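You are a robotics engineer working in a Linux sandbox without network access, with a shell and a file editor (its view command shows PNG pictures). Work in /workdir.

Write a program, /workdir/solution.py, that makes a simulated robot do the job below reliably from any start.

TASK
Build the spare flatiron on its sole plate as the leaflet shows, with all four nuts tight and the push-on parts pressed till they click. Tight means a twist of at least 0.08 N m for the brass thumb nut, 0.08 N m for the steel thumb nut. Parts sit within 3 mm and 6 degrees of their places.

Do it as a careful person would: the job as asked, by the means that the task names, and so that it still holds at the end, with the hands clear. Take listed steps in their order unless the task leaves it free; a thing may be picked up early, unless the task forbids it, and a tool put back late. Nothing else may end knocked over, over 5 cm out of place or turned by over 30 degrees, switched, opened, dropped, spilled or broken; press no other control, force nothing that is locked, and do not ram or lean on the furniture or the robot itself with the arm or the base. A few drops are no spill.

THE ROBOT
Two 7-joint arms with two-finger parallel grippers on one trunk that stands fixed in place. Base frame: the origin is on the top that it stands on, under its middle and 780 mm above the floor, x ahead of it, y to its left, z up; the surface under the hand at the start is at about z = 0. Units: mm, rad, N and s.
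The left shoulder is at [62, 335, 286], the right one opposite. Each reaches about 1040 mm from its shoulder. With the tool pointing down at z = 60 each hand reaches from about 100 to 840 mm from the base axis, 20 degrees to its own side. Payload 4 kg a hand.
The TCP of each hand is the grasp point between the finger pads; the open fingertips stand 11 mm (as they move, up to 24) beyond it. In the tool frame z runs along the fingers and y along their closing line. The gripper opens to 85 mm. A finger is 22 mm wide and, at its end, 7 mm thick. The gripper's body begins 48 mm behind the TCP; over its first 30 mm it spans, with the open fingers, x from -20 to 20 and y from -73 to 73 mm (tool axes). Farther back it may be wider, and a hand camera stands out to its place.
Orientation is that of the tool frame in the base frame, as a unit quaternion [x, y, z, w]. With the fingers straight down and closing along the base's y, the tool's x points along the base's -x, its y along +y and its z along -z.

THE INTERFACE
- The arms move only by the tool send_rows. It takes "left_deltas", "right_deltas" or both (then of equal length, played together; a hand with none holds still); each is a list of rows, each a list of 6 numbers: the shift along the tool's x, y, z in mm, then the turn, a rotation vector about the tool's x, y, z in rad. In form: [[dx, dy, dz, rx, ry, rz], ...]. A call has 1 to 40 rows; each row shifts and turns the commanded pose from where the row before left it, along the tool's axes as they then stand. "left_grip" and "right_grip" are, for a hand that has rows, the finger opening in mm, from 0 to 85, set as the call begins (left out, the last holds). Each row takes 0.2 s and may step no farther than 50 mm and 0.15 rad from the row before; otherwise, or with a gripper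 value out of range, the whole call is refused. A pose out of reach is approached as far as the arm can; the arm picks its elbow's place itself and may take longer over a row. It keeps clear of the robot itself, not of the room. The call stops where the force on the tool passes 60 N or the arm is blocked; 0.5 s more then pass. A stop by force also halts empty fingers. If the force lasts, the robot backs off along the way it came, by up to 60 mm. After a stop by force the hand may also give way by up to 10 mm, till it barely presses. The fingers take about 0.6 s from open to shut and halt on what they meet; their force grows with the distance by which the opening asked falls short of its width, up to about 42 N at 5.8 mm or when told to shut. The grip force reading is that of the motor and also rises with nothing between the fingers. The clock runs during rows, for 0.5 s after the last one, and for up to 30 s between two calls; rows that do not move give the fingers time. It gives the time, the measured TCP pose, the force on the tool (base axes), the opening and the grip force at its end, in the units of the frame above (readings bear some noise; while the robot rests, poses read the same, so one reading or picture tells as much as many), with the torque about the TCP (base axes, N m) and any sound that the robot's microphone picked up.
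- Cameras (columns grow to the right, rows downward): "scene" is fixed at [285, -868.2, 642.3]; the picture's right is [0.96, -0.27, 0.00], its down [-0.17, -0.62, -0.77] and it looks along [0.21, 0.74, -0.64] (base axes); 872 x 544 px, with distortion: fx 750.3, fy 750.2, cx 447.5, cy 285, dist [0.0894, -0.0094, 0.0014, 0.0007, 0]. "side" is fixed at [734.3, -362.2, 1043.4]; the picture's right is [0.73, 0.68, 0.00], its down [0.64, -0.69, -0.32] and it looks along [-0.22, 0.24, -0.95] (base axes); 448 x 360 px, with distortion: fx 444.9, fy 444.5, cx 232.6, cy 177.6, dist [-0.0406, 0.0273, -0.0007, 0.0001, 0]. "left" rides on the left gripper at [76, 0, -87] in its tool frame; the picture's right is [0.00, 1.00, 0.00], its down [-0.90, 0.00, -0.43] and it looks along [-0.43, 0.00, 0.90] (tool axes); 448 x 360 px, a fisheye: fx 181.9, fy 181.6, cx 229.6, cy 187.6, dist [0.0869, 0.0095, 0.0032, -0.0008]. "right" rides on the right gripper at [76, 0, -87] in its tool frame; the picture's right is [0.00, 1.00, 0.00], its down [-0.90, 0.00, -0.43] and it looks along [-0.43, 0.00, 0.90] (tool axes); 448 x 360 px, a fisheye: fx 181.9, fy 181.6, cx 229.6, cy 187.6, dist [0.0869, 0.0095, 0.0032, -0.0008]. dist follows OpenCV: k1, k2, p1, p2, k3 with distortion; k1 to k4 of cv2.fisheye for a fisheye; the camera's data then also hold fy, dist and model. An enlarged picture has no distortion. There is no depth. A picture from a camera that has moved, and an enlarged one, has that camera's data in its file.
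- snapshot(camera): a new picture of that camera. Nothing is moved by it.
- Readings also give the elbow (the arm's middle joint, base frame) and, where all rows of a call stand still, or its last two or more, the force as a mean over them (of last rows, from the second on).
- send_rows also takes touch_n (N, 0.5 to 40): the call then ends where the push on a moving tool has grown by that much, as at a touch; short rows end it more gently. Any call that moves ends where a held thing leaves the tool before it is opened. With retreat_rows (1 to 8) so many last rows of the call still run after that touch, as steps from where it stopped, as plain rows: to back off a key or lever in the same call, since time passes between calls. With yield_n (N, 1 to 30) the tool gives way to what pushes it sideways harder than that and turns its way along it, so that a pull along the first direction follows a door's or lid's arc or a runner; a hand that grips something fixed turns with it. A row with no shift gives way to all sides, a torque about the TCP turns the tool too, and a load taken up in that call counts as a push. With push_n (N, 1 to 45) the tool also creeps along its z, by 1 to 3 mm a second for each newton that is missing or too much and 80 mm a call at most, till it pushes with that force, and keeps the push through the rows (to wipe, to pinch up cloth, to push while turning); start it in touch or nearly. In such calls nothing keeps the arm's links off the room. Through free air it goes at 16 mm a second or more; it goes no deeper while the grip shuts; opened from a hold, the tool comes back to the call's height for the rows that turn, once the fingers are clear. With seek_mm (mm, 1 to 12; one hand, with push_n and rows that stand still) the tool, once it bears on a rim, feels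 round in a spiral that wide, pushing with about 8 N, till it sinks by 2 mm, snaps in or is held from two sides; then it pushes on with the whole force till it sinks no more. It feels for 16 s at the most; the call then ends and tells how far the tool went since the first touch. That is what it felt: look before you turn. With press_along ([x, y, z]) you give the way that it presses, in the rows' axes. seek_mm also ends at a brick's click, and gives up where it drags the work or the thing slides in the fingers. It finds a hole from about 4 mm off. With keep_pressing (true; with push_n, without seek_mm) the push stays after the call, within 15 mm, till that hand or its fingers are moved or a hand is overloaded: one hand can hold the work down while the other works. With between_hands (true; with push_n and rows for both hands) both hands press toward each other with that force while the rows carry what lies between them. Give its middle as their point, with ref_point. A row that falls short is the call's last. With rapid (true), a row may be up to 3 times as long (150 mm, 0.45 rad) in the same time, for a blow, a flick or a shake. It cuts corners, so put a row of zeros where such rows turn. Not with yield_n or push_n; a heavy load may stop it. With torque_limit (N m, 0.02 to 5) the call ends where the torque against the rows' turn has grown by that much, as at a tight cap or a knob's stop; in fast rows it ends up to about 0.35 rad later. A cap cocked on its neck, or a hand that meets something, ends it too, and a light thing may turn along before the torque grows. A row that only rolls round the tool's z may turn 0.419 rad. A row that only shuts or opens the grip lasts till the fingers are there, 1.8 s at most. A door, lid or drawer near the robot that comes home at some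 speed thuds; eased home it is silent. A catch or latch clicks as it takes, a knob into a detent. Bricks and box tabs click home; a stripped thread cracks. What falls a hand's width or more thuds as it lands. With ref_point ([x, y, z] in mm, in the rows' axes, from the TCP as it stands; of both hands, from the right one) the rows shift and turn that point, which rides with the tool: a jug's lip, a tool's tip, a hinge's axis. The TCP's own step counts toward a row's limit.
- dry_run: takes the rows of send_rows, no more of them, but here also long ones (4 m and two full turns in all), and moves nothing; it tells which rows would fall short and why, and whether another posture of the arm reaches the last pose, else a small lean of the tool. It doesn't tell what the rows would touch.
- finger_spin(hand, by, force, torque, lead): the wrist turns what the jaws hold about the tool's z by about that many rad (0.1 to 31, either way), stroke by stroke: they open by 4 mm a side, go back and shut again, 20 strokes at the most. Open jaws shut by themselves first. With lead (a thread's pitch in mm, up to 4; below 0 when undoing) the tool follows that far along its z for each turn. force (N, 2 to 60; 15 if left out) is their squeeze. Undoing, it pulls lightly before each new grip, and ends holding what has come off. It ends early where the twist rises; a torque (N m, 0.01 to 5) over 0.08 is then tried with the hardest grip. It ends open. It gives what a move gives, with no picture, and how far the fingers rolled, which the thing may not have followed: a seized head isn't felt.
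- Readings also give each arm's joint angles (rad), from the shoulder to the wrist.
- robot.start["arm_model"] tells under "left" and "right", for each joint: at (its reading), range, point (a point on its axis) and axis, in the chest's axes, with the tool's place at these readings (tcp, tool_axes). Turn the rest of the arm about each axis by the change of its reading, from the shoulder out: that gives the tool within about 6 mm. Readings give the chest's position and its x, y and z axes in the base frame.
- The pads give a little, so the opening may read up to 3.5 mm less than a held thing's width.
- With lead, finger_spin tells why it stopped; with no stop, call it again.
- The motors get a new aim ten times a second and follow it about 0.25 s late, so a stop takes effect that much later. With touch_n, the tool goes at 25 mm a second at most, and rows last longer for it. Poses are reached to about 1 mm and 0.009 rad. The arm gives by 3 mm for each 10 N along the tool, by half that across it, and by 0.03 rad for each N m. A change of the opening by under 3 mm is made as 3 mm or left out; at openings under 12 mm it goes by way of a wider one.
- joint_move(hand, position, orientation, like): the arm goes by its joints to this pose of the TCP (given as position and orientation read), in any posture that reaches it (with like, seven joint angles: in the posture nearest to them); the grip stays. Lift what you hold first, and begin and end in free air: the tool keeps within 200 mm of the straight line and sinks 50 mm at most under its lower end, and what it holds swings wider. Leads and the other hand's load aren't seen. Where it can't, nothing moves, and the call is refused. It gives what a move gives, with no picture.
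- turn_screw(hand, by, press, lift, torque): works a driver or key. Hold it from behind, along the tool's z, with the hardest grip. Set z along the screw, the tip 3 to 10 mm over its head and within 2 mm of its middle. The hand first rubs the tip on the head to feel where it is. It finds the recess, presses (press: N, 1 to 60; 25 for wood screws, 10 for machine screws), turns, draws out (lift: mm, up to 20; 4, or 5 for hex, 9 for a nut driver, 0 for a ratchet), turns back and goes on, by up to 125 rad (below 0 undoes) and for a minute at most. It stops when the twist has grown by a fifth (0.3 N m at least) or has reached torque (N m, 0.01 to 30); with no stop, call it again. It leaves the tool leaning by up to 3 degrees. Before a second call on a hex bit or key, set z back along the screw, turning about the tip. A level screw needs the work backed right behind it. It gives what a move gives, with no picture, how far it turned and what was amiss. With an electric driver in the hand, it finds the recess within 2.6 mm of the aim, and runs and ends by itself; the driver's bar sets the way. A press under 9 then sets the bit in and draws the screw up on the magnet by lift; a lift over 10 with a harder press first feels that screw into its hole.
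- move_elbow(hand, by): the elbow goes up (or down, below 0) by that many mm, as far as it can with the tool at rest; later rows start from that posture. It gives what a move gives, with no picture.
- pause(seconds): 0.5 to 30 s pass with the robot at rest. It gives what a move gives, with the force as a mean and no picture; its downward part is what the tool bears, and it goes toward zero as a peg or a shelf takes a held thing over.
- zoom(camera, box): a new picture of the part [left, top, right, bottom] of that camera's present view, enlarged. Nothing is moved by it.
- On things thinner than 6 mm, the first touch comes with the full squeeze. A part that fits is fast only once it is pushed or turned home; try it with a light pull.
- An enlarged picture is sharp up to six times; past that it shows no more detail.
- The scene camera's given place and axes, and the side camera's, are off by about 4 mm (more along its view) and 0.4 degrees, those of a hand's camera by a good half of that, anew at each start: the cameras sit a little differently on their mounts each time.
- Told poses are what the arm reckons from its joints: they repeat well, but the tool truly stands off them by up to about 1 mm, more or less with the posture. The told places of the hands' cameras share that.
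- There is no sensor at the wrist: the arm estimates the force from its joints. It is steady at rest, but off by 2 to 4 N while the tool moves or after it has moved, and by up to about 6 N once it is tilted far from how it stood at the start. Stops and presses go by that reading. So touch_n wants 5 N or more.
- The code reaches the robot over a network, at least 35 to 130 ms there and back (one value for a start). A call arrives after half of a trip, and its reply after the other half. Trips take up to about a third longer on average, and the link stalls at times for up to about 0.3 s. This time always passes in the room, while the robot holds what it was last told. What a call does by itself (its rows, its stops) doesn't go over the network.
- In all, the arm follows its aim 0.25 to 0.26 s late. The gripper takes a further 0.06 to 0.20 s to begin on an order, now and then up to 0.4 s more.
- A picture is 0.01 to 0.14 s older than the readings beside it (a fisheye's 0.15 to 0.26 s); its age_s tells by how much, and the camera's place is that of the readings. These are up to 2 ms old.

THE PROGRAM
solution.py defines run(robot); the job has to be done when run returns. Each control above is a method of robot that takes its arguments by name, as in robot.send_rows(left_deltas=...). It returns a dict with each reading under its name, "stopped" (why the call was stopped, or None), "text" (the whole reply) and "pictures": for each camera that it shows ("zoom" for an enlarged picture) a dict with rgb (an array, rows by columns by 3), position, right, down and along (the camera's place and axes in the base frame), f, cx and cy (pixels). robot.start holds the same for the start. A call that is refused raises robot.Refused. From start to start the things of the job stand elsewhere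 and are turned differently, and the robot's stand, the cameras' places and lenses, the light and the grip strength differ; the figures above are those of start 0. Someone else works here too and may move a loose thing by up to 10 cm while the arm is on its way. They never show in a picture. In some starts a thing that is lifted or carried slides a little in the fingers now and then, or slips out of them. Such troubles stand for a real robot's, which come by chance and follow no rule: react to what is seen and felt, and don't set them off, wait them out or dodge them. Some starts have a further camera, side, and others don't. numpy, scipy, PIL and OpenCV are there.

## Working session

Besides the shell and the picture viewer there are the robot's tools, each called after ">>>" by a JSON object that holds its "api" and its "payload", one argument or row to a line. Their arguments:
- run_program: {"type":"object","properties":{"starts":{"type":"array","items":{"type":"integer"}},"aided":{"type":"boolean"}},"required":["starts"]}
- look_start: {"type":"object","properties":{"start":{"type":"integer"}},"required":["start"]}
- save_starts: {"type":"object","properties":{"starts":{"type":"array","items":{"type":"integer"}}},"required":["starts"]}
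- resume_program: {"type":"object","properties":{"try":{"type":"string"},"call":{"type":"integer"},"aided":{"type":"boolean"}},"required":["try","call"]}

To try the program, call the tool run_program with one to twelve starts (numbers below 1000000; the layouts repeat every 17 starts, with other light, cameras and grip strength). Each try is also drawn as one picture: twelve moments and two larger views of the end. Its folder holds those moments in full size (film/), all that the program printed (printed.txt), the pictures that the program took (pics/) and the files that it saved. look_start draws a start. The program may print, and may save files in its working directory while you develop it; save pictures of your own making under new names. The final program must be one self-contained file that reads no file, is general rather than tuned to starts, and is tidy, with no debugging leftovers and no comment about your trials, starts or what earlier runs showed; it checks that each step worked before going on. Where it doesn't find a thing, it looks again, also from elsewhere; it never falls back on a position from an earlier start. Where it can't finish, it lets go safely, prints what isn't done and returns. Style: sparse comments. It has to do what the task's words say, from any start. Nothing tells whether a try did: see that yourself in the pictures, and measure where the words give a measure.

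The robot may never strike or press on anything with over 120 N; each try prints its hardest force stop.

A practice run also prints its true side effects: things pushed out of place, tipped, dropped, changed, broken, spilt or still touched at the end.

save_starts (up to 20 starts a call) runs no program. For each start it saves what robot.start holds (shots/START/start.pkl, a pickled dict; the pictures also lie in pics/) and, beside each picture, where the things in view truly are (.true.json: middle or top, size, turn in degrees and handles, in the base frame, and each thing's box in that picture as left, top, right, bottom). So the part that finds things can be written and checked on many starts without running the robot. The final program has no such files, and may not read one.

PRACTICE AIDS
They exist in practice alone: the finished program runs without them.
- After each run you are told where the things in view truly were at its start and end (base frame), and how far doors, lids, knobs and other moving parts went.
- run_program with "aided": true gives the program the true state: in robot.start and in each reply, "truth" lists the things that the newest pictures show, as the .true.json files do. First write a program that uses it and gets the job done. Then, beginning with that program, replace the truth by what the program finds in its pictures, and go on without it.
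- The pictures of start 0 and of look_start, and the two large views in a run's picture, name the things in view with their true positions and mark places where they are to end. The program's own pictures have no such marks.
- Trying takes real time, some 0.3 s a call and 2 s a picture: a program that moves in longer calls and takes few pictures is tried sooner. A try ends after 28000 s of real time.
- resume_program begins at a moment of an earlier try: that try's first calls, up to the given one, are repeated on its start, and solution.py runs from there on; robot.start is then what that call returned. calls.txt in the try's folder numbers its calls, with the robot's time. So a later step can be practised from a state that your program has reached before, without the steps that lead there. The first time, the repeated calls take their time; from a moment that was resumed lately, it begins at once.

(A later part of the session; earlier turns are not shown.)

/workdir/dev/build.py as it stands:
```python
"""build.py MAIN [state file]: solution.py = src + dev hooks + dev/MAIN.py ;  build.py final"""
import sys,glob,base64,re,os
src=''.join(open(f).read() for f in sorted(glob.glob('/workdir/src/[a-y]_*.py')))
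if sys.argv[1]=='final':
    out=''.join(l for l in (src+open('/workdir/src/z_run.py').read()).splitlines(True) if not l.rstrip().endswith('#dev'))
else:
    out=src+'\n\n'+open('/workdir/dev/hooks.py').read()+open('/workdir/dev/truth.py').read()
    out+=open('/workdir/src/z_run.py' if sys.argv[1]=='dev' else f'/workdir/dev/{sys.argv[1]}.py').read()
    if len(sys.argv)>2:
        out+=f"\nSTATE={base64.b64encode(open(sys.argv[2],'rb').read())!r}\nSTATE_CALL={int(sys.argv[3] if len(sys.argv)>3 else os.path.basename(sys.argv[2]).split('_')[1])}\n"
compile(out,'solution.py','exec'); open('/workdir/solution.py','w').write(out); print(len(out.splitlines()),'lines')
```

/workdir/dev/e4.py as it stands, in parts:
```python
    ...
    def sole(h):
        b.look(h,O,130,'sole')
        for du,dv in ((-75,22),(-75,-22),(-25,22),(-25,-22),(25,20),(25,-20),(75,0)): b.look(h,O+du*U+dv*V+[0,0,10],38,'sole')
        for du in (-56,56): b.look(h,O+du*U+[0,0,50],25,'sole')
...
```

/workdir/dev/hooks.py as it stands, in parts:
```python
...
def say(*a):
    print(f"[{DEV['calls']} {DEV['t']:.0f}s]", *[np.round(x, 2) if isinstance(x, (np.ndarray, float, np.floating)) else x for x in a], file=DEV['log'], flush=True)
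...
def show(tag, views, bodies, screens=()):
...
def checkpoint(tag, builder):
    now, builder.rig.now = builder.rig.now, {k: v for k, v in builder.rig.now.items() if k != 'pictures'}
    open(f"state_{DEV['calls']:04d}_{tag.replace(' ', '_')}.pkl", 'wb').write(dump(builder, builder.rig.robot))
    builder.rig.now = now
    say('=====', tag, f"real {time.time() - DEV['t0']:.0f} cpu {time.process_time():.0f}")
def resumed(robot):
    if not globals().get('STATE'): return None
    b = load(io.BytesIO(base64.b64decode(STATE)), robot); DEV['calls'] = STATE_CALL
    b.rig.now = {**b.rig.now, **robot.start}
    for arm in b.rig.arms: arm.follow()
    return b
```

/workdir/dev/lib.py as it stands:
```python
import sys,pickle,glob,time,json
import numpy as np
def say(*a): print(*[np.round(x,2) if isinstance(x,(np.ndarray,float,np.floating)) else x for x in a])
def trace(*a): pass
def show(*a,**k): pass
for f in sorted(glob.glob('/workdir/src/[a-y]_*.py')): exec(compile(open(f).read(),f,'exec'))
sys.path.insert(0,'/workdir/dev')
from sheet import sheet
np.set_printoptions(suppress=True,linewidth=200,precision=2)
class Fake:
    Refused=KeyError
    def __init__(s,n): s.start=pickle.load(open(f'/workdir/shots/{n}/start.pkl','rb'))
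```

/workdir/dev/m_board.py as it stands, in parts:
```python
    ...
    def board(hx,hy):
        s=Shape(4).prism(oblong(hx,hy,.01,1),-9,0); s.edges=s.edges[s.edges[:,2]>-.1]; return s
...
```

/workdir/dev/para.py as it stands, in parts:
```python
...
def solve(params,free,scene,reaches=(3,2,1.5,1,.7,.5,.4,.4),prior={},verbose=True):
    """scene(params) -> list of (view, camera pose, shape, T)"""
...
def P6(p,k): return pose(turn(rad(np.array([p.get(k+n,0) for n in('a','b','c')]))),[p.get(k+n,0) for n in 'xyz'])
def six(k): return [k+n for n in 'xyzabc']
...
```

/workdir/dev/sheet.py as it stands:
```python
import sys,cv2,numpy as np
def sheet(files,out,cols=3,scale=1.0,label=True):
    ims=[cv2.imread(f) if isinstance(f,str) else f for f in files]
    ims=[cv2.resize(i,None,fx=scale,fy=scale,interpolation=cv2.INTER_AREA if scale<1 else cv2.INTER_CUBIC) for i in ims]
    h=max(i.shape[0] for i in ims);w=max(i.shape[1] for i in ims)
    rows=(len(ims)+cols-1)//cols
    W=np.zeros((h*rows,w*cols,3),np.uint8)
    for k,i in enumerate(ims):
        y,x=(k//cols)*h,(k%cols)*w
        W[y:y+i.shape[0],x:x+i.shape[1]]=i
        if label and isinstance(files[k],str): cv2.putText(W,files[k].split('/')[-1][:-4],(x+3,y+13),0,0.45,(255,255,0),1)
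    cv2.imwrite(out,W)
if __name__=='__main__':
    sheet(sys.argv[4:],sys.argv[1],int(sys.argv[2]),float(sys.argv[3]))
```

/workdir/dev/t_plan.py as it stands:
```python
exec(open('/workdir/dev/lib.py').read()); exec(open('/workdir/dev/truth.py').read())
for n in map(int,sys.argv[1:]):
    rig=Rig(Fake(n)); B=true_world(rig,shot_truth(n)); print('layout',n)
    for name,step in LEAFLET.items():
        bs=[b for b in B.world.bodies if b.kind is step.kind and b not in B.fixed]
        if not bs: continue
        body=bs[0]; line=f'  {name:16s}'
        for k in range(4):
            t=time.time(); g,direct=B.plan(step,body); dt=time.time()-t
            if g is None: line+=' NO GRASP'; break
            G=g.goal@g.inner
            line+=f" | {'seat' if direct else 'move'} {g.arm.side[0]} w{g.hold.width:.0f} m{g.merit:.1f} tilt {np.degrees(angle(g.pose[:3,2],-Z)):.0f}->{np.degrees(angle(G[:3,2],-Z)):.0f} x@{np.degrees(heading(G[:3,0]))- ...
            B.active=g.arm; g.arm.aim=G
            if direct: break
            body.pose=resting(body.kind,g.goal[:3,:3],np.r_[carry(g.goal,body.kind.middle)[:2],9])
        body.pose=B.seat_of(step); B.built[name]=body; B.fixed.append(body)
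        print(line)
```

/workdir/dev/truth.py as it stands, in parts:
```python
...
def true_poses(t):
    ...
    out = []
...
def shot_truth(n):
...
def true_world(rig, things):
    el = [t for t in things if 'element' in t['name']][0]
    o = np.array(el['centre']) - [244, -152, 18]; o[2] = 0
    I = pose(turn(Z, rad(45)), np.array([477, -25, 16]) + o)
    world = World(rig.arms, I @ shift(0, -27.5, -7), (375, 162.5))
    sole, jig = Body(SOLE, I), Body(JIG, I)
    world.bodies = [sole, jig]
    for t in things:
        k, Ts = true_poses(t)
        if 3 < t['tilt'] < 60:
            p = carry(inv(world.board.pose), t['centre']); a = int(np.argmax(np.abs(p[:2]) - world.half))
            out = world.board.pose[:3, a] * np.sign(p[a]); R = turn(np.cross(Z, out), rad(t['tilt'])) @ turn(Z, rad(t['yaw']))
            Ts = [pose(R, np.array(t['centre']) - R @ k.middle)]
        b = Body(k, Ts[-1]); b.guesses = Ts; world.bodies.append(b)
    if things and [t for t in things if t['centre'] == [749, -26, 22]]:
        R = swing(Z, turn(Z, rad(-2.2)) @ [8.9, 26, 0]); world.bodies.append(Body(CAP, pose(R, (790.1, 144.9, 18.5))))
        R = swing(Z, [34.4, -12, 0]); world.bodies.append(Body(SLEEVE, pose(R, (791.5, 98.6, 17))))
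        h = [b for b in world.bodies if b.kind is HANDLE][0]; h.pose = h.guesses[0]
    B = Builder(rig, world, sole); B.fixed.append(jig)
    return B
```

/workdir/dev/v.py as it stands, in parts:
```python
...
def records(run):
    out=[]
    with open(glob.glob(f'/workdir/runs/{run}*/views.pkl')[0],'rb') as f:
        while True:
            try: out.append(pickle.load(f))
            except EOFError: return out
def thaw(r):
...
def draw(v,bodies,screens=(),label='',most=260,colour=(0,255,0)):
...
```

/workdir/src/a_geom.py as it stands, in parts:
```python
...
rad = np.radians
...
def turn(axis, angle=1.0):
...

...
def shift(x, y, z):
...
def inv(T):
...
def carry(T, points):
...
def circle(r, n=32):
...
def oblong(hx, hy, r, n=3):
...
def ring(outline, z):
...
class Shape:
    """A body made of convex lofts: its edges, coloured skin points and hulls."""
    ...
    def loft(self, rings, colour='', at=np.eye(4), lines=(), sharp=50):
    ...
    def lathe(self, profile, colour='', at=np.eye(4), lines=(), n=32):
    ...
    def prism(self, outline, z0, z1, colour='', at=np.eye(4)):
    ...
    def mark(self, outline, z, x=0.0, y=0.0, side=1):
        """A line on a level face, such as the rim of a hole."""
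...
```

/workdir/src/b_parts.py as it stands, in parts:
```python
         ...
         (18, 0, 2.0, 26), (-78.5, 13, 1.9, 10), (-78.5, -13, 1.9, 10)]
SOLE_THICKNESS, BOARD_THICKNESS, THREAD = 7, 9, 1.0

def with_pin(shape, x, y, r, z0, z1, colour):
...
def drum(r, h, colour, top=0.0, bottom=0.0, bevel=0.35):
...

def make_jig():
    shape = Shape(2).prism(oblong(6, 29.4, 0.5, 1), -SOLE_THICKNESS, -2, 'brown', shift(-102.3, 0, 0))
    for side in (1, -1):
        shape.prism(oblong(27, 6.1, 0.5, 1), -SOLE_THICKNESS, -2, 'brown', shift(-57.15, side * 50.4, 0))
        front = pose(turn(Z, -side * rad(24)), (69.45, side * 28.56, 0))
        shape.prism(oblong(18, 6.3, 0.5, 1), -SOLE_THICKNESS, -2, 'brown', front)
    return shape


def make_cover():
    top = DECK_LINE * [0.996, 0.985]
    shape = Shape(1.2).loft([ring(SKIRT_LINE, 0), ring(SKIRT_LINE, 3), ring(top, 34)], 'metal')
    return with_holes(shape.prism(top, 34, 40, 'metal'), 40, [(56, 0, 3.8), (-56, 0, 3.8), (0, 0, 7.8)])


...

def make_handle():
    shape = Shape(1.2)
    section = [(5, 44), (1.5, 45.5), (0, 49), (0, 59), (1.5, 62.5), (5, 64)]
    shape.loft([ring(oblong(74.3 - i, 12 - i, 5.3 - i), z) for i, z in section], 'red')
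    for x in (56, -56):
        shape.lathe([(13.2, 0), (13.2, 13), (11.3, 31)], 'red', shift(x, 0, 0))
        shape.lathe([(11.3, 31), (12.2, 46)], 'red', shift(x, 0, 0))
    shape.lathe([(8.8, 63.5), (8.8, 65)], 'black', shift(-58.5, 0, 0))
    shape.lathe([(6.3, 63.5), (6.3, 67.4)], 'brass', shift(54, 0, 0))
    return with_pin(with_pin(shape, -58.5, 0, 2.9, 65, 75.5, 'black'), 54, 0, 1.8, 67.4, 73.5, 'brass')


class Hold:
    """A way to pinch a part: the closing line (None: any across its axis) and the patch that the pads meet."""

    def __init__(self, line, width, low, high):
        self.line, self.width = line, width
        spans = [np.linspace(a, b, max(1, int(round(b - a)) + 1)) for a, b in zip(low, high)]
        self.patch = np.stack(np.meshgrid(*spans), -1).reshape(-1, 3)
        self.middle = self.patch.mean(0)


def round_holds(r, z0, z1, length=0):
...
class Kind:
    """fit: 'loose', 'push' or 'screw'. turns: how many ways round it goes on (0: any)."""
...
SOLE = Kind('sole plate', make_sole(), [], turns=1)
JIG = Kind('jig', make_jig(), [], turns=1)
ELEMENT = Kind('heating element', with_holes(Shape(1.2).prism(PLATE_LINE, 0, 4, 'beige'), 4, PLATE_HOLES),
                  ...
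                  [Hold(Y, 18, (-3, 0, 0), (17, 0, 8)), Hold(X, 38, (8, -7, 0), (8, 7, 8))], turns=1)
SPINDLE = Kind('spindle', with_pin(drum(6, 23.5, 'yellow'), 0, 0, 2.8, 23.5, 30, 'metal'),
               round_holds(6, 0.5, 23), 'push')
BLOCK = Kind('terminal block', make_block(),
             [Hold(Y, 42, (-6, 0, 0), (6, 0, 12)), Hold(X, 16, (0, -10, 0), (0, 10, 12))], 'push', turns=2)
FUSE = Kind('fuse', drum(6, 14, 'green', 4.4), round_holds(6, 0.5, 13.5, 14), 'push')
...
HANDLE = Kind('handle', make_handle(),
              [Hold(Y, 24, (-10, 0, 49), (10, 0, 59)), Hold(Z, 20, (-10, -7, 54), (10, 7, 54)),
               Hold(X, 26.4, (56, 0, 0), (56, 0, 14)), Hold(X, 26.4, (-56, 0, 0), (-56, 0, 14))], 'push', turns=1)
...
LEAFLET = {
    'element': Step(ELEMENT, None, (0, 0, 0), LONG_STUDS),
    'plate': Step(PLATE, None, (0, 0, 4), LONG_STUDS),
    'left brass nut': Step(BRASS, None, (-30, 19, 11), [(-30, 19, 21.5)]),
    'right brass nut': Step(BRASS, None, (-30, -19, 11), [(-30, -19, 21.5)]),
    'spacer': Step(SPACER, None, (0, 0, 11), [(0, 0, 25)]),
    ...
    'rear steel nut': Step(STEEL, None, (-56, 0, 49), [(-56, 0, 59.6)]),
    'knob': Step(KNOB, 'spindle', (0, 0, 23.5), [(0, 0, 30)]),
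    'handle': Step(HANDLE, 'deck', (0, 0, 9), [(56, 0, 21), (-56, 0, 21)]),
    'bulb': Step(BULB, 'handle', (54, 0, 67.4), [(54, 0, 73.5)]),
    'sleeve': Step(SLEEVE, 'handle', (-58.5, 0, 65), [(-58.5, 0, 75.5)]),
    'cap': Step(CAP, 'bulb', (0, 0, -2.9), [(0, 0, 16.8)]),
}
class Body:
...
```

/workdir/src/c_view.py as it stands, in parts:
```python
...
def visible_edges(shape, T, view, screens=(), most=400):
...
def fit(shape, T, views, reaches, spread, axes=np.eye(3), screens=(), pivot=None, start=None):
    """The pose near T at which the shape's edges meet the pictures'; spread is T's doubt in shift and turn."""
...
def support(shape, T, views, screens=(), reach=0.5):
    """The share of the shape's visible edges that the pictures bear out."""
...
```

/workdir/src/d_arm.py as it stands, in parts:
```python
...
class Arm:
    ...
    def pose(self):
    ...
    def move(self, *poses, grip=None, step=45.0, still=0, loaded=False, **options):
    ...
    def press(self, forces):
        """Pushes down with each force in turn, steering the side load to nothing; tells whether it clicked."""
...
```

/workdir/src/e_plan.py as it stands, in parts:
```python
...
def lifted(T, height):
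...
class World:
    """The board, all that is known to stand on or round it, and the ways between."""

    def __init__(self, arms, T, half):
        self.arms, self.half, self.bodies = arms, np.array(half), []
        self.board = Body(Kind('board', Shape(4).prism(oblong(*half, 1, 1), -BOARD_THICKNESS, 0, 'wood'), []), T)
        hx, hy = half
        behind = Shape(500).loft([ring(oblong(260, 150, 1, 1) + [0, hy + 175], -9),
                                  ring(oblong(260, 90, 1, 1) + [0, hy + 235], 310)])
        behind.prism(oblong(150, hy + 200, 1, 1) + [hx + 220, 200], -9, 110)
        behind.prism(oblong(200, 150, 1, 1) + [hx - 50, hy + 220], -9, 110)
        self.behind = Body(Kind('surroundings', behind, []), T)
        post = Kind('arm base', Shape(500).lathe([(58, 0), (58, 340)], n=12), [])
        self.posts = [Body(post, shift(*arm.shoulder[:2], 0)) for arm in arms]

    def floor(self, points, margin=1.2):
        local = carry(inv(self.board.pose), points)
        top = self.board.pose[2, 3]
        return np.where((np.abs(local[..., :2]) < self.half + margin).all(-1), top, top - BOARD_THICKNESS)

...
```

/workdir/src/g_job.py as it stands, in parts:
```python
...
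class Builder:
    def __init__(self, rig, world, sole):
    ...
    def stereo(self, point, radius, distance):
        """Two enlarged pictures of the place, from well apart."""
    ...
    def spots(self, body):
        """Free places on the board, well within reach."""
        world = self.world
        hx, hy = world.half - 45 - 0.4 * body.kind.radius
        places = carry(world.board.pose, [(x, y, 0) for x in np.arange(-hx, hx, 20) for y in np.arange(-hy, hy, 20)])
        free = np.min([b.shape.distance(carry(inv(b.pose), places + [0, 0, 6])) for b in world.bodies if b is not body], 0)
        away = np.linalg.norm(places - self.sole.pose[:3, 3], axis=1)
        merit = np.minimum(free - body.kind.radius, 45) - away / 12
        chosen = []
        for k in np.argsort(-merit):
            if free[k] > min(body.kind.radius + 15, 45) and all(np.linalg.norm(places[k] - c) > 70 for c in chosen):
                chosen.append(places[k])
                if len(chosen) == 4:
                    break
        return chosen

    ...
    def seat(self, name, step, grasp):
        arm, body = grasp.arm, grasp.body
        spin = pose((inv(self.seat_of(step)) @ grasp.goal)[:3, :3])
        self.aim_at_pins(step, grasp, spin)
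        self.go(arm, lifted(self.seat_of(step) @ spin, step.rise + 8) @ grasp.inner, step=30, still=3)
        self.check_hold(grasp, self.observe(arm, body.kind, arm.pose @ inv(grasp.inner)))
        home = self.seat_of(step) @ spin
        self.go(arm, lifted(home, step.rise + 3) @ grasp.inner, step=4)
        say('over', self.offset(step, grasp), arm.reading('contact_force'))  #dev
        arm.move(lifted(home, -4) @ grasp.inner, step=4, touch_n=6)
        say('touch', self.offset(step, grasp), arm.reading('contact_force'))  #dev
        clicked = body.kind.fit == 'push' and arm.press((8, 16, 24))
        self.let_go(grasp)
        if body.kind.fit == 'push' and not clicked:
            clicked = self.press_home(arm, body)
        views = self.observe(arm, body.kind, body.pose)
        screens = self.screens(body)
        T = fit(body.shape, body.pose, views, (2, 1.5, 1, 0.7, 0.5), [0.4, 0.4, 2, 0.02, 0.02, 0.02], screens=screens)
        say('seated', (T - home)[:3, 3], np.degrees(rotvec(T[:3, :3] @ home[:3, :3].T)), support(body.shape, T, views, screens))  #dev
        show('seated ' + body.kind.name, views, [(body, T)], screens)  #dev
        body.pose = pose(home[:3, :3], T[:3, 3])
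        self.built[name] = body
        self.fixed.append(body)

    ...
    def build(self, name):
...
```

View /workdir/pics/s.png

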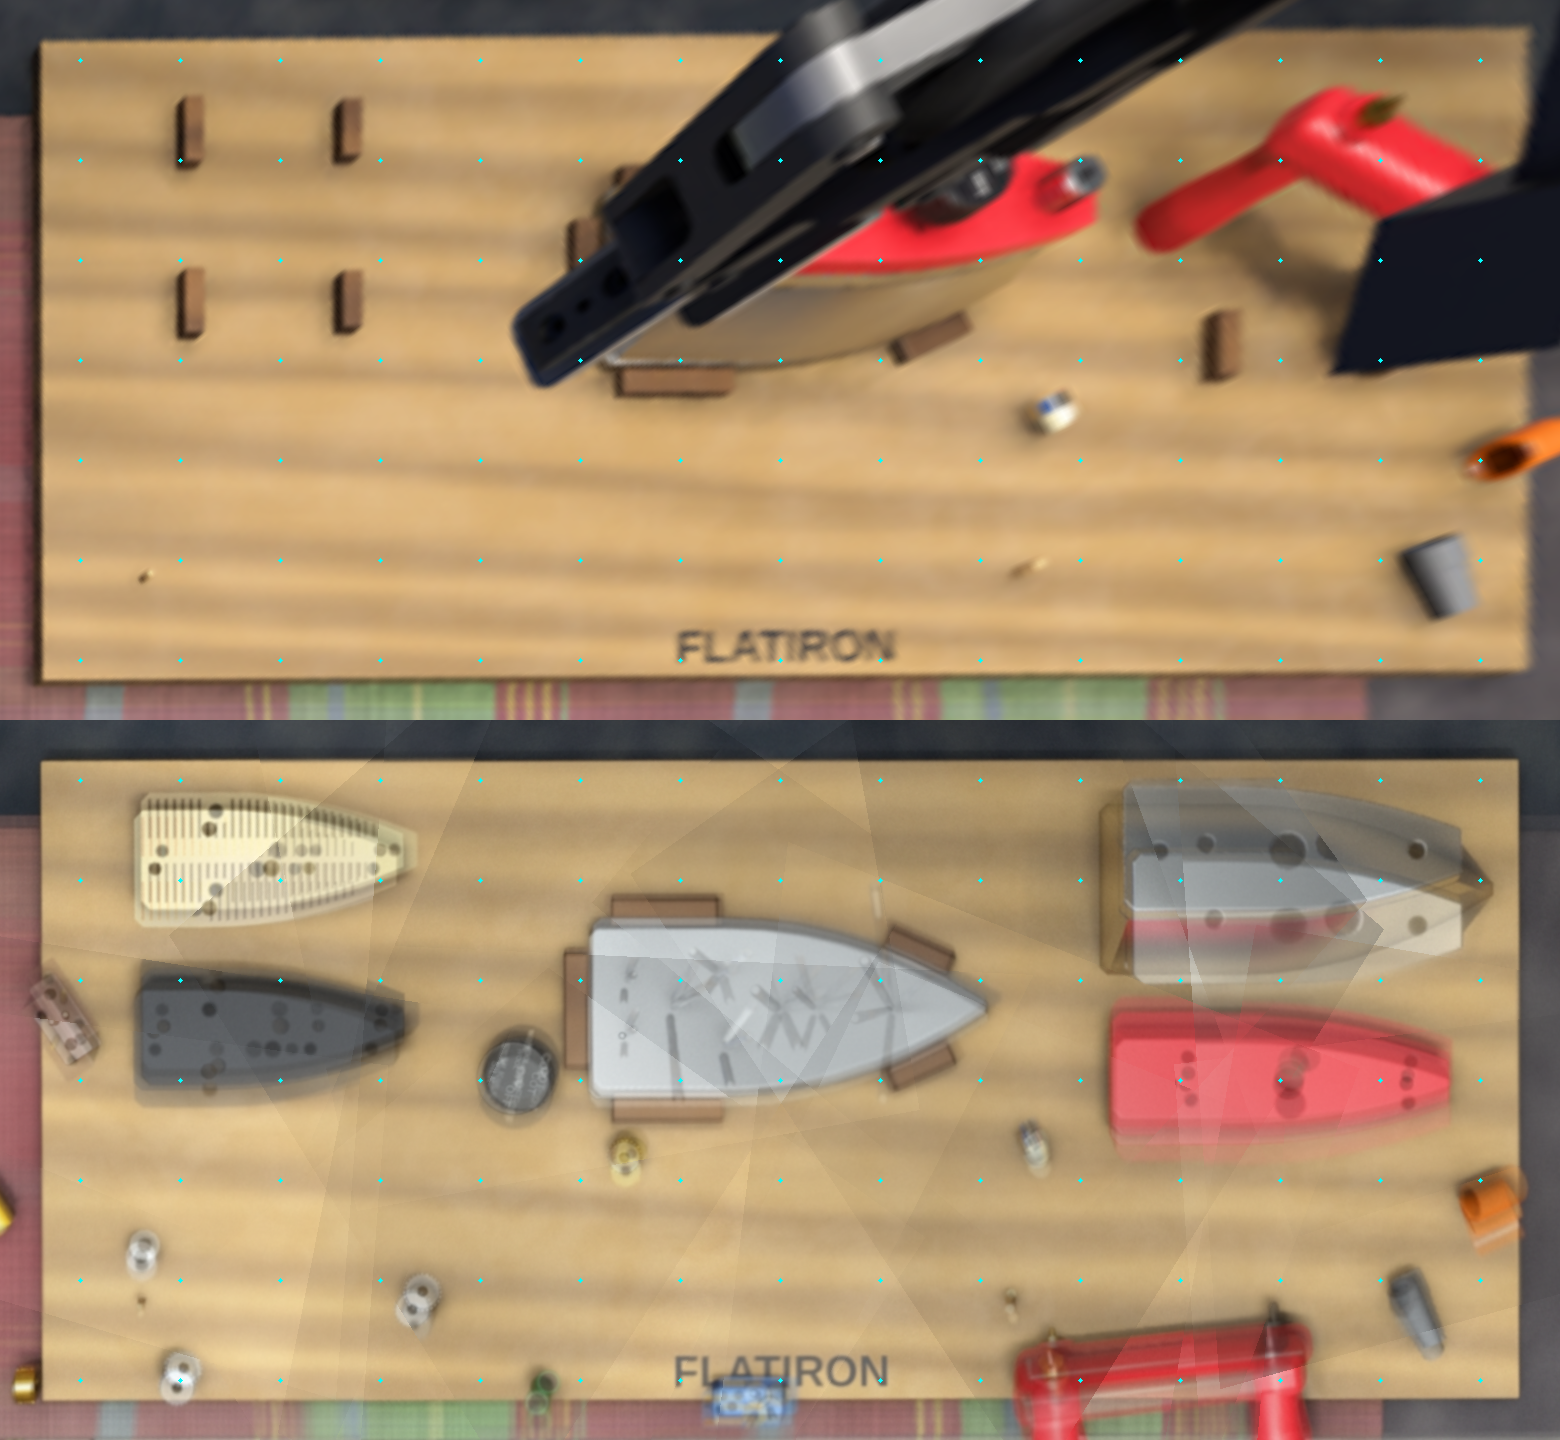

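```bash
cd /workdir
cat > dev/m_handle2.py <<'E'
exec(open('/workdir/dev/v.py').read())
exec(open('/workdir/dev/para.py').read().split('def solve')[1].join(['def solve','']).split('from functools')[0])
R=records('017'); groups=[]
for i in (42,43): vs,b,s=thaw(R[i]); groups.append((vs,b[0][1]))
vs,b,s=thaw(R[44]); best=None
for dx in (-20,-10,0,10,20):
  for a in (-.2,-.1,0,.1,.2):
    T=fit(HANDLE.shape,b[0][1]@shift(0,dx,3)@pose(turn(Z,a)),vs,(8,6,4,3,2,1.5,1),[9,9,5,.1,.1,.2]); sc=support(HANDLE.shape,T,vs)
    if best is None or sc>best[0]: best=sc,T
print(best[0]); groups.append((vs,best[1]))
for n in (10,14,15,6,13):
    V=[v for r in records(f'018_start{n}') for v in thaw(r)[0]]
    t=[t for t in shot_truth(n) if 'handle' in t['name']][0]
    F=[fit(HANDLE.shape,T,V,(4,3,2,1.5,1,1),[3,3,2,.05,.05,.05]) for T in true_poses(t)[1]]; S=[support(HANDLE.shape,T,V) for T in F]; print(n,S)
    T=F[np.argmax(S)]; groups.append(([v for v in V if len(visible_edges(HANDLE.shape,T,v)[0])>100],T))
P0=dict(hx=74,hy=12,z0=44,z1=64,r=5,r0=13.2,za=13,rw=11.3,zw=31,rt=12.2,dr=10.4,dz=65.5,fx=54,cr=6.3,cz=67.4,pr=1.8,pz=73.5,bx=-58.5,br=8.8,bz=65,qr=2.9,qz=75.5,lx=56)
@lru_cache(60)
def make(vals):
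    p=dict(zip(P0,vals)); s=Shape(1.2); r=p['r']; a=np.linspace(0,np.pi/2,4)
    sec=[(r-r*np.sin(t),p['z0']+r-r*np.cos(t)) for t in a]+[(r-r*np.cos(t),p['z1']-r+r*np.sin(t)) for t in a]
    s.loft([ring(oblong(p['hx']-i,p['hy']-i,r+.2-i),z) for i,z in sec],'red')
    for x in (p['lx'],-p['lx']):
        s.lathe([(p['r0'],0),(p['r0'],p['za']),(p['rw'],p['zw']),(p['rw']-1,p['zw']+5)],'red',shift(x,0,0))
        s.lathe([(p['rw']-1,p['zw']-5),(p['rw'],p['zw']),(p['rt'],46),(p['rt']-2,50)],'red',shift(x,0,0))
    s.lathe([(p['br'],61),(p['br'],p['bz'])],'black',shift(p['bx'],0,0)).lathe([(p['dr'],61),(p['dr'],p['dz'])],'red',shift(p['fx'],0,0))
    s.lathe([(p['cr'],63.5),(p['cr'],p['cz'])],'brass',shift(p['fx'],0,0))
    return with_pin(with_pin(s,p['bx'],0,p['qr'],63,p['qz'],'black'),p['fx'],0,p['pr'],66,p['pz'],'brass')
cams=[[v.camera for v in vs] for vs,T in groups]
def sc(p):
    s=make(tuple(p[k] for k in P0)); return [(v,C,s,T@P6(p,str(g))) for g,(vs,T) in enumerate(groups) for v,C in zip(vs,cams[g])]
poses=[k for g in range(len(groups)) for k in six(str(g))]
p={**P0,**{k:0 for k in poses}}
p=solve(p,list(P0)+poses,sc,(1.5,1.2,1,.8,.6,.6),verbose=False)
print({k:round(float(p[k]),2) for k in P0})
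S=sc(p); print([round(support(s,T,[v]),2) for v,C,s,T in S])
class K: shape=S[0][2]
sheet([draw(v,[(K,T)]) for v,C,s,T in S[:12]],'/workdir/pics/s.png',4,.8)
E
time python3 dev/m_handle2.py
```

```text
0.6777652916555069Traceback (most recent call last):
  File "/workdir/dev/m_handle2.py", line 13, in <module>
    t=[t for t in shot_truth(n) if 'handle' in t['name']][0]
                  ^^^^^^^^^^
NameError: name 'shot_truth' is not defined

real	0m6.264s
user	0m6.211s
sys	0m0.153s
```

View /workdir/pics/s.png

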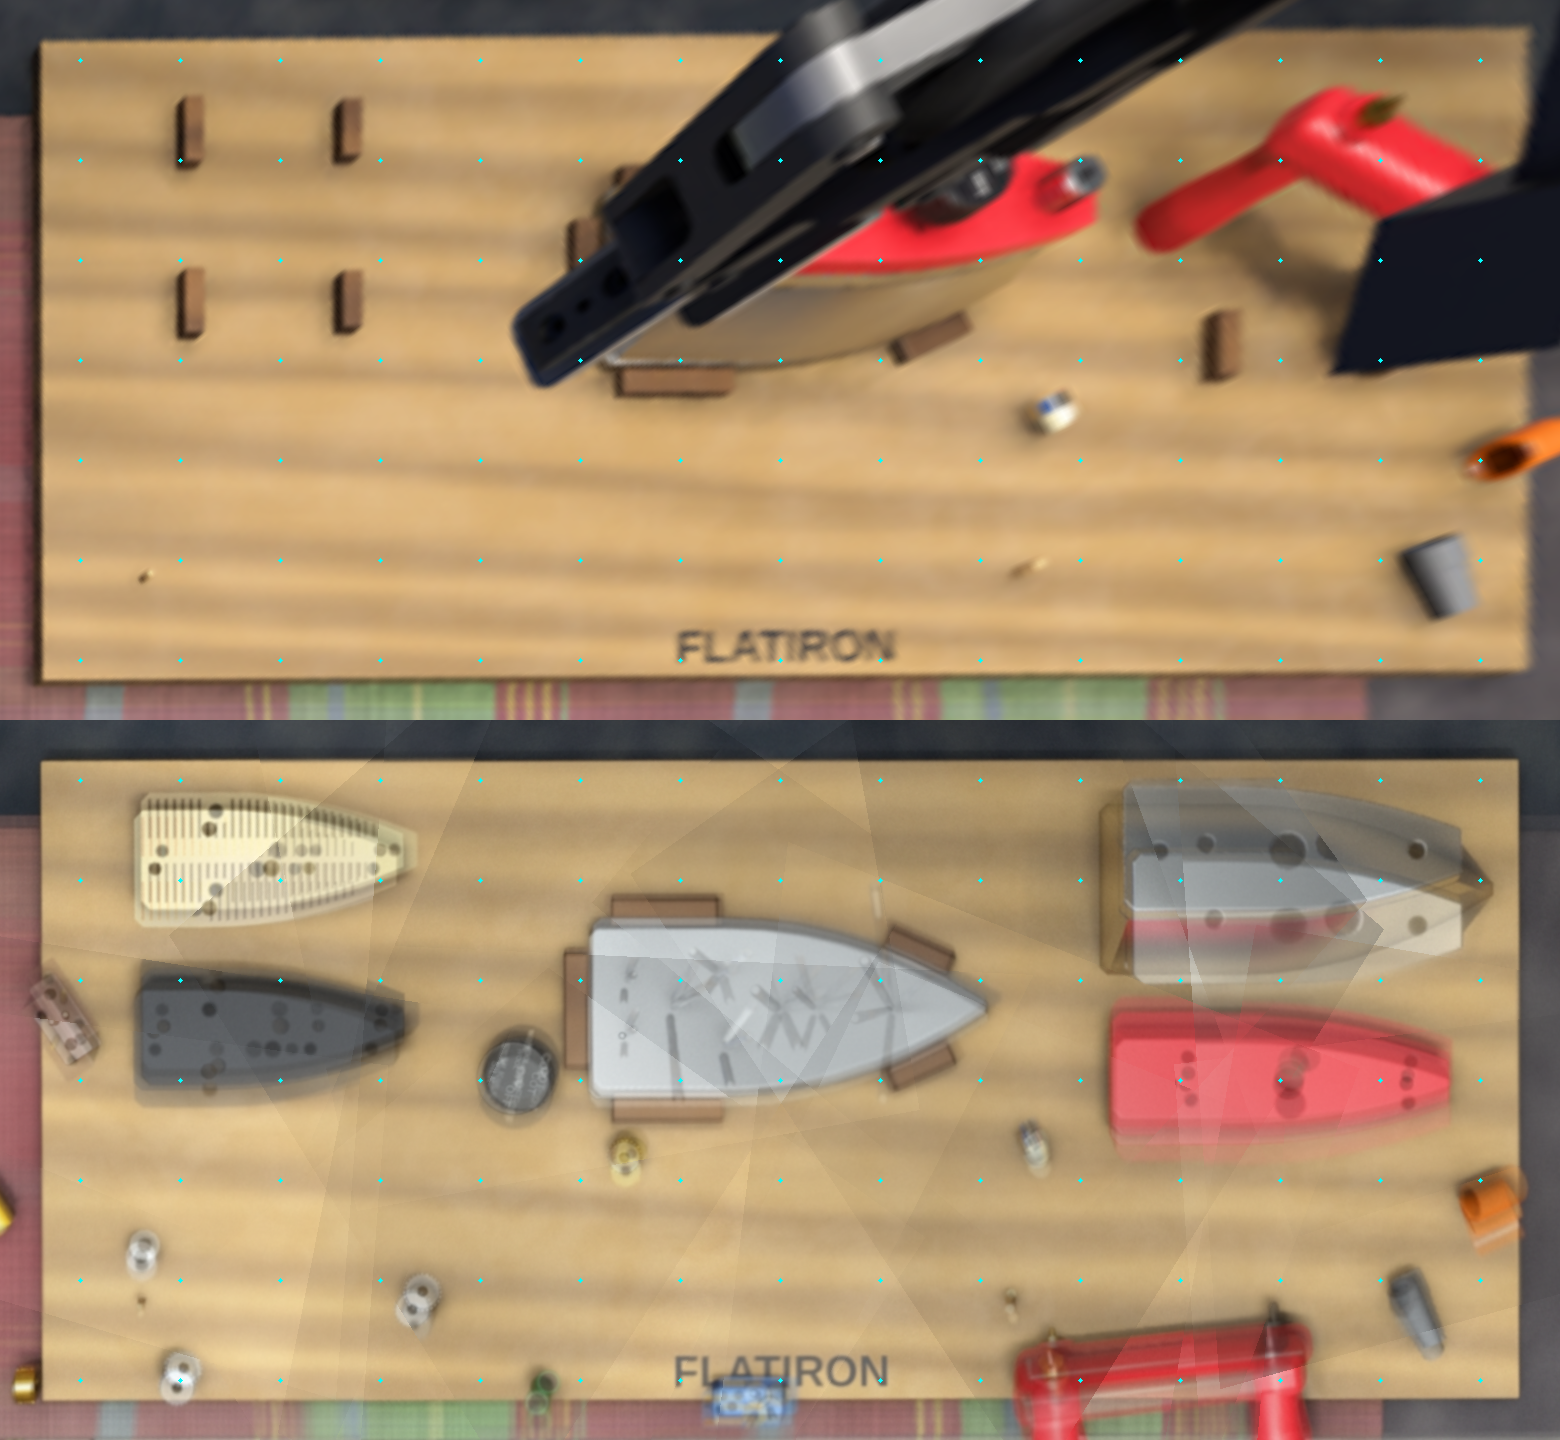

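```bash
cd /workdir && rm pics/s.png; sed -i '1a exec(open("/workdir/dev/truth.py").read())' dev/m_handle2.py && sed -i "s#glob.glob(f'/workdir/runs/{run}\*/views.pkl')\[0\]#sorted(glob.glob(f'/workdir/runs/{run}*/views.pkl'))[0]#" dev/v.py && time python3 dev/m_handle2.py
```

```text
0.6777652916555069
10 [0.6996076814481889]
14 [0.6736510575862235]
15 [0.7142798829473517]
6 [0.5565489296630405, 0.15185397172549436]
13 [0.5673927026439325, 0.16474324339125945]
{'hx': 73.57, 'hy': 12.17, 'z0': 44.03, 'z1': 63.78, 'r': 6.37, 'r0': 13.07, 'za': 13.14, 'rw': 10.89, 'zw': 28.99, 'rt': 11.69, 'dr': 10.45, 'dz': 64.99, 'fx': 53.9, 'cr': 6.13, 'cz': 67.82, 'pr': 1.97, 'pz': 74.03, 'bx': -58.0, 'br': 8.94, 'bz': 64.55, 'qr': 2.81, 'qz': 75.63, 'lx': 55.96}
[0.77, 0.69, 0.68, 0.65, 0.78, 0.76, 0.68, 0.75, 0.8, 0.76, 0.86, 0.85, 0.8, 0.82, 0.93, 0.83, 0.83, 0.82, 0.82, 0.94, 0.84, 0.86, 0.81, 0.84, 0.96, 0.7, 0.79, 0.81, 0.62, 0.78, 0.81, 0.83, 0.56, 0.75, 0.8, 0.78]
real	0m33.760s
user	0m33.796s
sys	0m0.382s
```

View /workdir/pics/s.png

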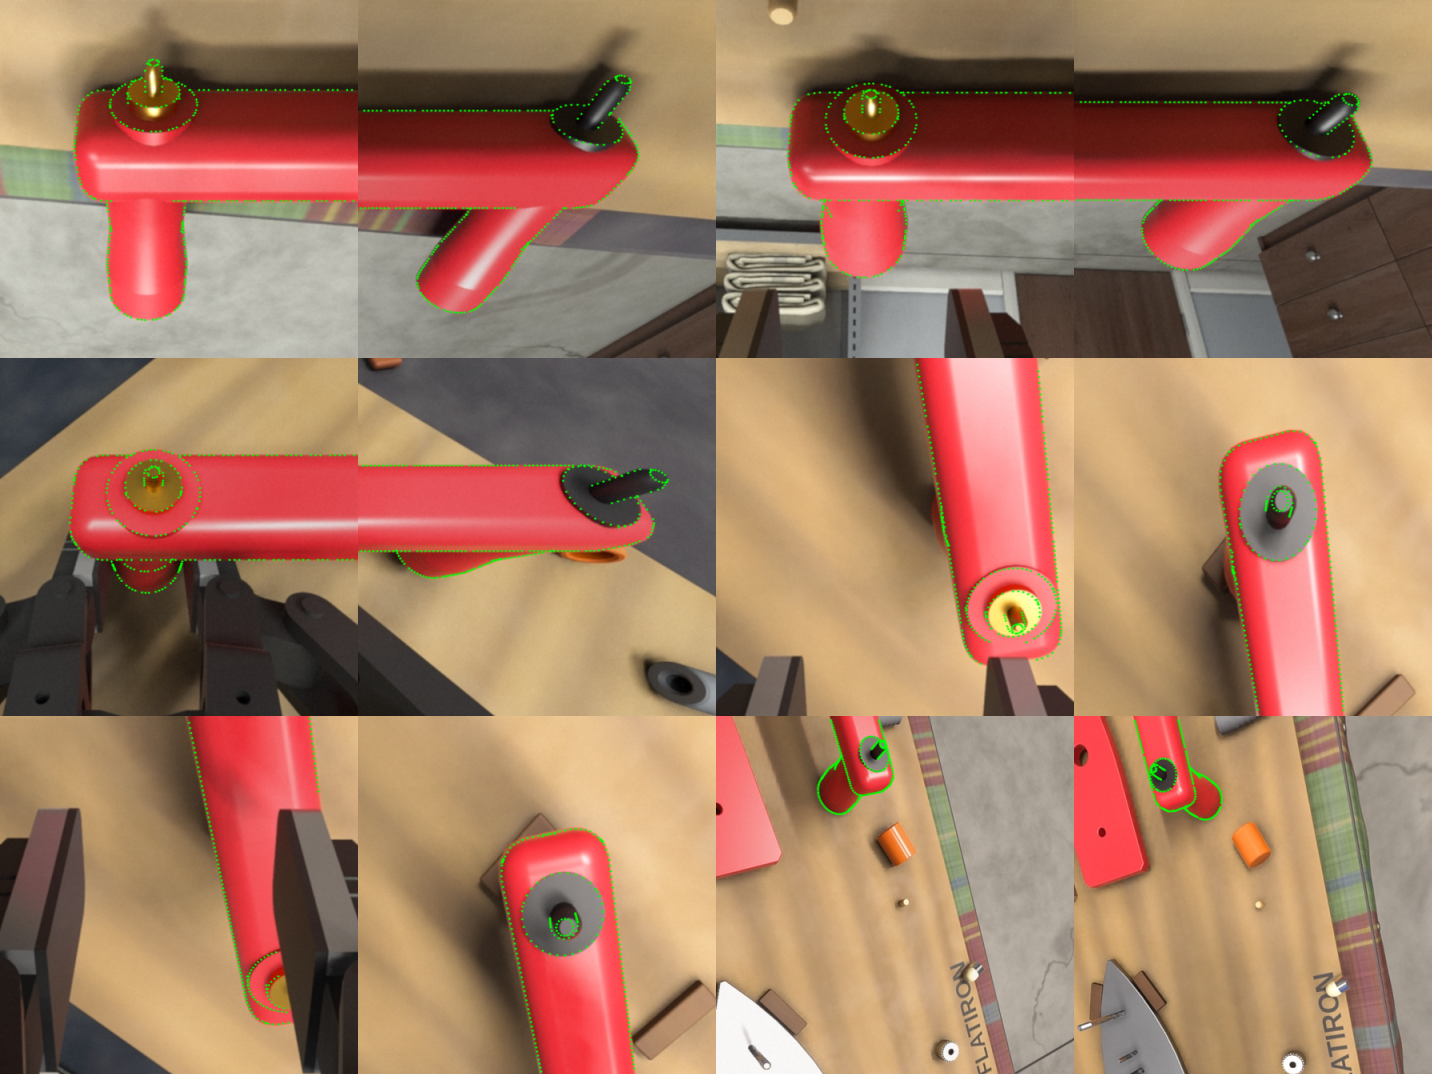

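```bash
cd /workdir && python3 - <<'E'
s=open('src/b_parts.py').read()
a=s.index('def make_handle'); b=s.index('class Hold')
s=s[:a]+'''def make_handle():
    a = np.linspace(0, np.pi / 2, 4)
    section = [*zip(1 - np.sin(a), 50.3 - 6.3 * np.cos(a)), *zip(1 - np.cos(a), 57.6 + 6.3 * np.sin(a))]
    shape = Shape(1.2).loft([ring(oblong(73.7 - 6.3 * i, 12.1 - 6.3 * i, 6.5 - 6.3 * i), z) for i, z in section], 'red')
    for x in (56, -56):
        shape.lathe([(13.2, 0), (13.2, 13), (10.9, 29), (9.9, 34)], 'red', shift(x, 0, 0))
        shape.lathe([(9.9, 24), (10.9, 29), (11.7, 46), (9.7, 50)], 'red', shift(x, 0, 0))
        shape.mark(circle(9, 24), 0, x, side=-1)
    shape.lathe([(9, 61), (9, 64.8)], 'black', shift(-58, 0, 0)).lathe([(10.45, 61), (10.45, 65)], 'red', shift(54, 0, 0))
    shape.lathe([(6.1, 63.5), (6.1, 68)], 'brass', shift(54, 0, 0))
    return with_pin(with_pin(shape, -58, 0, 2.85, 63, 75.8, 'black'), 54, 0, 1.95, 66, 74, 'brass')


'''+s[b:]
a=s.index('def make_jig'); b=s.index('def make_cover')
s=s[:a]+'''def make_fittings():
    """The jig, the rests and the pegs, in the board's frame."""
    blocks = [(6, 29.4, 5, -102.3, 35, 0)]
    blocks += [(27, 6.1, 5, -57.15, 35 + side * 50.4, 0) for side in (1, -1)]
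    blocks += [(18, 6.3, 5, 69.45, 35 + side * 28.56, -side * rad(24)) for side in (1, -1)]
    blocks += [(5, 15, 7, x + d, y, 0) for x, y in ((-255, 110), (-255, 25), (255, 0)) for d in (40, -40)]
    shape = Shape(2)
    for hx, hy, height, x, y, yaw in blocks:
        shape.prism(oblong(hx, hy, 0.5, 1), 0, height, 'brown', pose(turn(Z, yaw), (x, y, 0)))
    for x, height in ((-319, 6), (115, 10)):
        shape.lathe([(2.5, 0), (2.5, height)], 'wood', shift(x, -110, 0), n=8)
    return shape


'''+s[b:]
s=s.replace("JIG = Kind('jig', make_jig(), [], turns=1)","""BOARD = Kind('board', Shape(4).prism(oblong(*BOARD_HALF, 0.1, 1), -BOARD_THICKNESS, 0, 'wood'), [], turns=2)
JIG = Kind('fittings', make_fittings(), [], turns=1)""")
s=s.replace("SOLE_THICKNESS, BOARD_THICKNESS, THREAD = 7, 9, 1.0","BOARD_HALF, SOLE_PLACE = np.array([370, 160]), shift(0, 35, 7)\nSOLE_THICKNESS, BOARD_THICKNESS, THREAD = 7, 9, 1.0")
s=s.replace("drum(6, 23.5, 'yellow'), 0, 0, 2.8, 23.5, 30","drum(6, 23, 'yellow'), 0, 0, 2.8, 23, 30").replace("round_holds(6, 0.5, 23), 'push'","round_holds(6, 0.5, 22.5), 'push'")
s=s.replace("(0, 10, 12))], 'push', turns=2)","(0, 10, 12))], turns=2)")
s=s.replace("'spindle', (0, 0, 23.5)","'spindle', (0, 0, 23)")
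s=s.replace("(54, 0, 67.4), [(54, 0, 73.5)]","(54, 0, 68), [(54, 0, 74)]").replace("(-58.5, 0, 65), [(-58.5, 0, 75.5)]","(-58, 0, 64.8), [(-58, 0, 75.8)]").replace("(0, 0, -2.9)","(0, 0, -3)")
open('src/b_parts.py','w').write(s)
s=open('src/e_plan.py').read()
s=s.replace('''    def __init__(self, arms, T, half):
        self.arms, self.half, self.bodies = arms, np.array(half), []
        self.board = Body(Kind('board', Shape(4).prism(oblong(*half, 1, 1), -BOARD_THICKNESS, 0, 'wood'), []), T)
        hx, hy = half
''','''    def __init__(self, arms, T):
        self.arms, self.board, self.bodies = arms, Body(BOARD, T), []
        hx, hy = BOARD_HALF + [5, 10]
''').replace('self.half + margin','BOARD_HALF + margin')
open('src/e_plan.py','w').write(s)
s=open('src/g_job.py').read()
s=s.replace('world.half','BOARD_HALF')
s=s.replace('''        arm.move(lifted(home, -4) @ grasp.inner, step=4, touch_n=6)
''','''        clicked = 'snap' in arm.move(lifted(home, -4) @ grasp.inner, step=4, touch_n=6)['text']
''').replace("clicked = body.kind.fit == 'push' and arm.press((8, 16, 24))","clicked = clicked or body.kind.fit == 'push' and arm.press((8, 16, 24))")
open('src/g_job.py','w').write(s)
s=open('dev/truth.py').read()
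s=s.replace("World(rig.arms, I @ shift(0, -27.5, -7), (375, 162.5))","World(rig.arms, I @ inv(SOLE_PLACE))").replace("Body(JIG, I)","Body(JIG, world.board.pose)").replace('world.half','BOARD_HALF')
open('dev/truth.py','w').write(s)
E
cat > dev/x4.py <<'E'
def run(robot):
    B = resumed(robot)
    W = B.world
    if STATE_CALL == 752:
        W.board = Body(BOARD, pose(turn(Z, rad(45)), (477, -25, 16)) @ inv(SOLE_PLACE))
        [b for b in W.bodies if b.kind is JIG][0].pose = W.board.pose
        for x, y in ((-255, 70), (-300, -110), (115, -110), (255, 0), (0, 35)):
            show(f'tile {x} {y}', B.stereo(carry(W.board.pose, (x, y, 0)), 100, 200), [])
    for name in list(LEAFLET):
        if name in B.built: continue
        checkpoint(name, B)
        try: B.build(name)
        except Exception:
            say(traceback.format_exc()); print(traceback.format_exc()[-300:]); break
    checkpoint('end', B)
    show('end', B.stereo(carry(B.sole.pose, (0, 0, 100)), 100, 150), [])
E
python3 dev/t_plan.py 0 | cut -c1-250 | tail -5; python3 dev/build.py x4 runs/017_start0/state_0752_handle.pkl
```

```text
  knob             | seat r w36 m5.7 tilt 0->0 x@90 z@-45 sink -2.0 0.4s
  handle           | move r w26 m5.7 tilt 39->52 x@75 z@75 sink -0.3 0.3s | seat r w24 m7.3 tilt 0->0 x@-180 z@-45 sink -50.0 0.1s
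  bulb             | seat r w12 m4.5 tilt 0->90 x@71 z@60 sink -2.8 0.1s
  sleeve           | move r w16 m6.0 tilt 56->56 x@56 z@56 sink -8.6 0.4s | seat r w16 m5.7 tilt 0->90 x@63 z@75 sink -2.3 0.1s
  cap              | move r w19 m7.0 tilt 56->56 x@54 z@54 sink -11.4 0.5s | seat r w19 m7.1 tilt 0->90 x@-92 z@60 sink -3.0 0.2s
1571 lines
```

>>> {"api": "resume_program", "payload": {
  "try": "017_start0",
  "call": 752,
  "aided": true
}}

```text
start 0: the program ran to its end; ended at 1380 s after 57 calls; force stops 0; side effects: none; picture: runs/019_start0/film.png
truly, at the start (base frame, mm): beige heating element middle [244.0, -152.0, 18.0], turned 45.0 degrees; black pressure plate middle [304.0, -212.0, 20.0], turned 45.0 degrees; white ceramic spacer middle [337.0, -335.0, 13.0], turned 78.0 degrees; blue thermostat middle [603.0, -173.0, 18.0], turned -135.0 degrees; brown terminal block middle [228.0, -281.0, 19.0], turned 79.0 degrees; shiny iron cover middle [618.0, 200.0, 29.0], turned 45.0 degrees; red iron deck middle [677.0, 125.0, 21.0], turned 45.0 degrees; brass thumb nut middle [342.0, -425.0, 7.0], turned -43.0 degrees; brass thumb nut middle [473.0, -131.0, 14.0], turned -100.0 degrees; yellow spindle middle [264.0, -375.0, 6.0], turned 78.0 degrees; green thermal fuse middle [525.0, -243.0, 16.0], turned -163.0 degrees; steel thumb nut middle [392.0, -366.0, 15.0], turned 103.0 degrees; steel thumb nut middle [452.0, -254.0, 15.0], turned 120.0 degrees; black temperature knob middle [408.0, -141.0, 15.0], turned -61.0 degrees; red iron handle middle [749.0, -26.0, 22.0], turned -129.0 degrees; small pilot bulb middle [616.0, 16.0, 15.0], turned -102.0 degrees
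truly, at the end (base frame, mm): beige heating element middle [479.0, -25.0, 18.0], turned 45.0 degrees; black pressure plate middle [478.0, -24.0, 23.0], turned 44.0 degrees; white ceramic spacer middle [478.0, -24.0, 31.0], turned 19.0 degrees; blue thermostat middle [484.0, -18.0, 44.0], turned 44.0 degrees; brown terminal block middle [422.0, -80.0, 26.0], turned 44.0 degrees; shiny iron cover middle [481.0, -22.0, 36.0], turned 44.0 degrees; red iron deck middle [474.0, -30.0, 61.0], turned 45.0 degrees; brass thumb nut middle [470.0, -59.0, 32.0], turned 42.0 degrees; brass thumb nut middle [444.0, -32.0, 32.0], turned -95.0 degrees; yellow spindle middle [478.0, -24.0, 61.0], turned 65.0 degrees; green thermal fuse middle [422.0, -80.0, 36.0], turned -29.0 degrees; steel thumb nut middle [386.0, -367.0, 15.0], turned 102.0 degrees; steel thumb nut middle [438.0, -64.0, 71.0], turned 104.0 degrees; black temperature knob middle [478.0, -24.0, 75.0], turned -31.0 degrees; red iron handle middle [673.0, -77.0, 22.0], turned -139.0 degrees; small pilot bulb middle [615.0, 14.0, 15.0], turned -114.0 degrees
ll=still)
           ~~~~~~~^^^^^^^^^^^^^^^^^^^^^^^^^^^^^^^^^^^^^^^^^^^^^^^
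  File "solution.py", line 1086, in go
    raise Trouble(reply['stopped'] or 'the hand fell short')
<run_path>.Trouble: stopped in row 8 (right hand): the held thing left the tool; the commanded pose is now the measured one
```

```bash
cd /workdir; grep -v "views #" runs/019_start0/log.txt | cut -c1-220 | head -40; rm pics/s.png; python3 dev/v.py 019 5 0.7 "range(4,7)"
```

```text
[789 1353s] ===== handle real 1671 cpu 3
[797 1362s] measure handle [-0.44  0.77 -0.33] [ 0.05  0.72 -0.02] [0.74 0.1 ]
[797 1362s] plan handle False right tool [ 0.49 -0.4  -0.78] inner [56.   11.25 23.83] goal [ 0.31 -0.55 -0.78 -0.39  0.67 -0.63]
[800 1367s] grip 26.9 42.2 [0.  2.3 0.1] [-0.35 -0.17 -0.25]
[802 1369s]    reply send_rows {'right_deltas': '22 rows'} | stopped in row 8 (right hand): the held thing left the tool; the commanded pose is now the | 
[802 1369s] Traceback (most recent call last):
  File "solution.py", line 1564, in run
    try: B.build(name)
         ~~~~~~~^^^^^^
  File "solution.py", line 1456, in build
    self.put_down(grasp)
    ~~~~~~~~~~~~~^^^^^^^
  File "solution.py", line 1285, in put_down
    self.travel(arm, lifted(grasp.goal, 15) @ grasp.inner, grasp, still=3)
    ~~~~~~~~~~~^^^^^^^^^^^^^^^^^^^^^^^^^^^^^^^^^^^^^^^^^^^^^^^^^^^^^^^^^^^
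  File "solution.py", line 1071, in travel
    return self.go(arm, *path, grip=grip, step=step, still=still)
           ~~~~~~~^^^^^^^^^^^^^^^^^^^^^^^^^^^^^^^^^^^^^^^^^^^^^^^
  File "solution.py", line 1086, in go
    raise Trouble(reply['stopped'] or 'the hand fell short')
<run_path>.Trouble: stopped in row 8 (right hand): the held thing left the tool; the commanded pose is now the measured one

[802 1369s] ===== end real 1699 cpu 4
8
```

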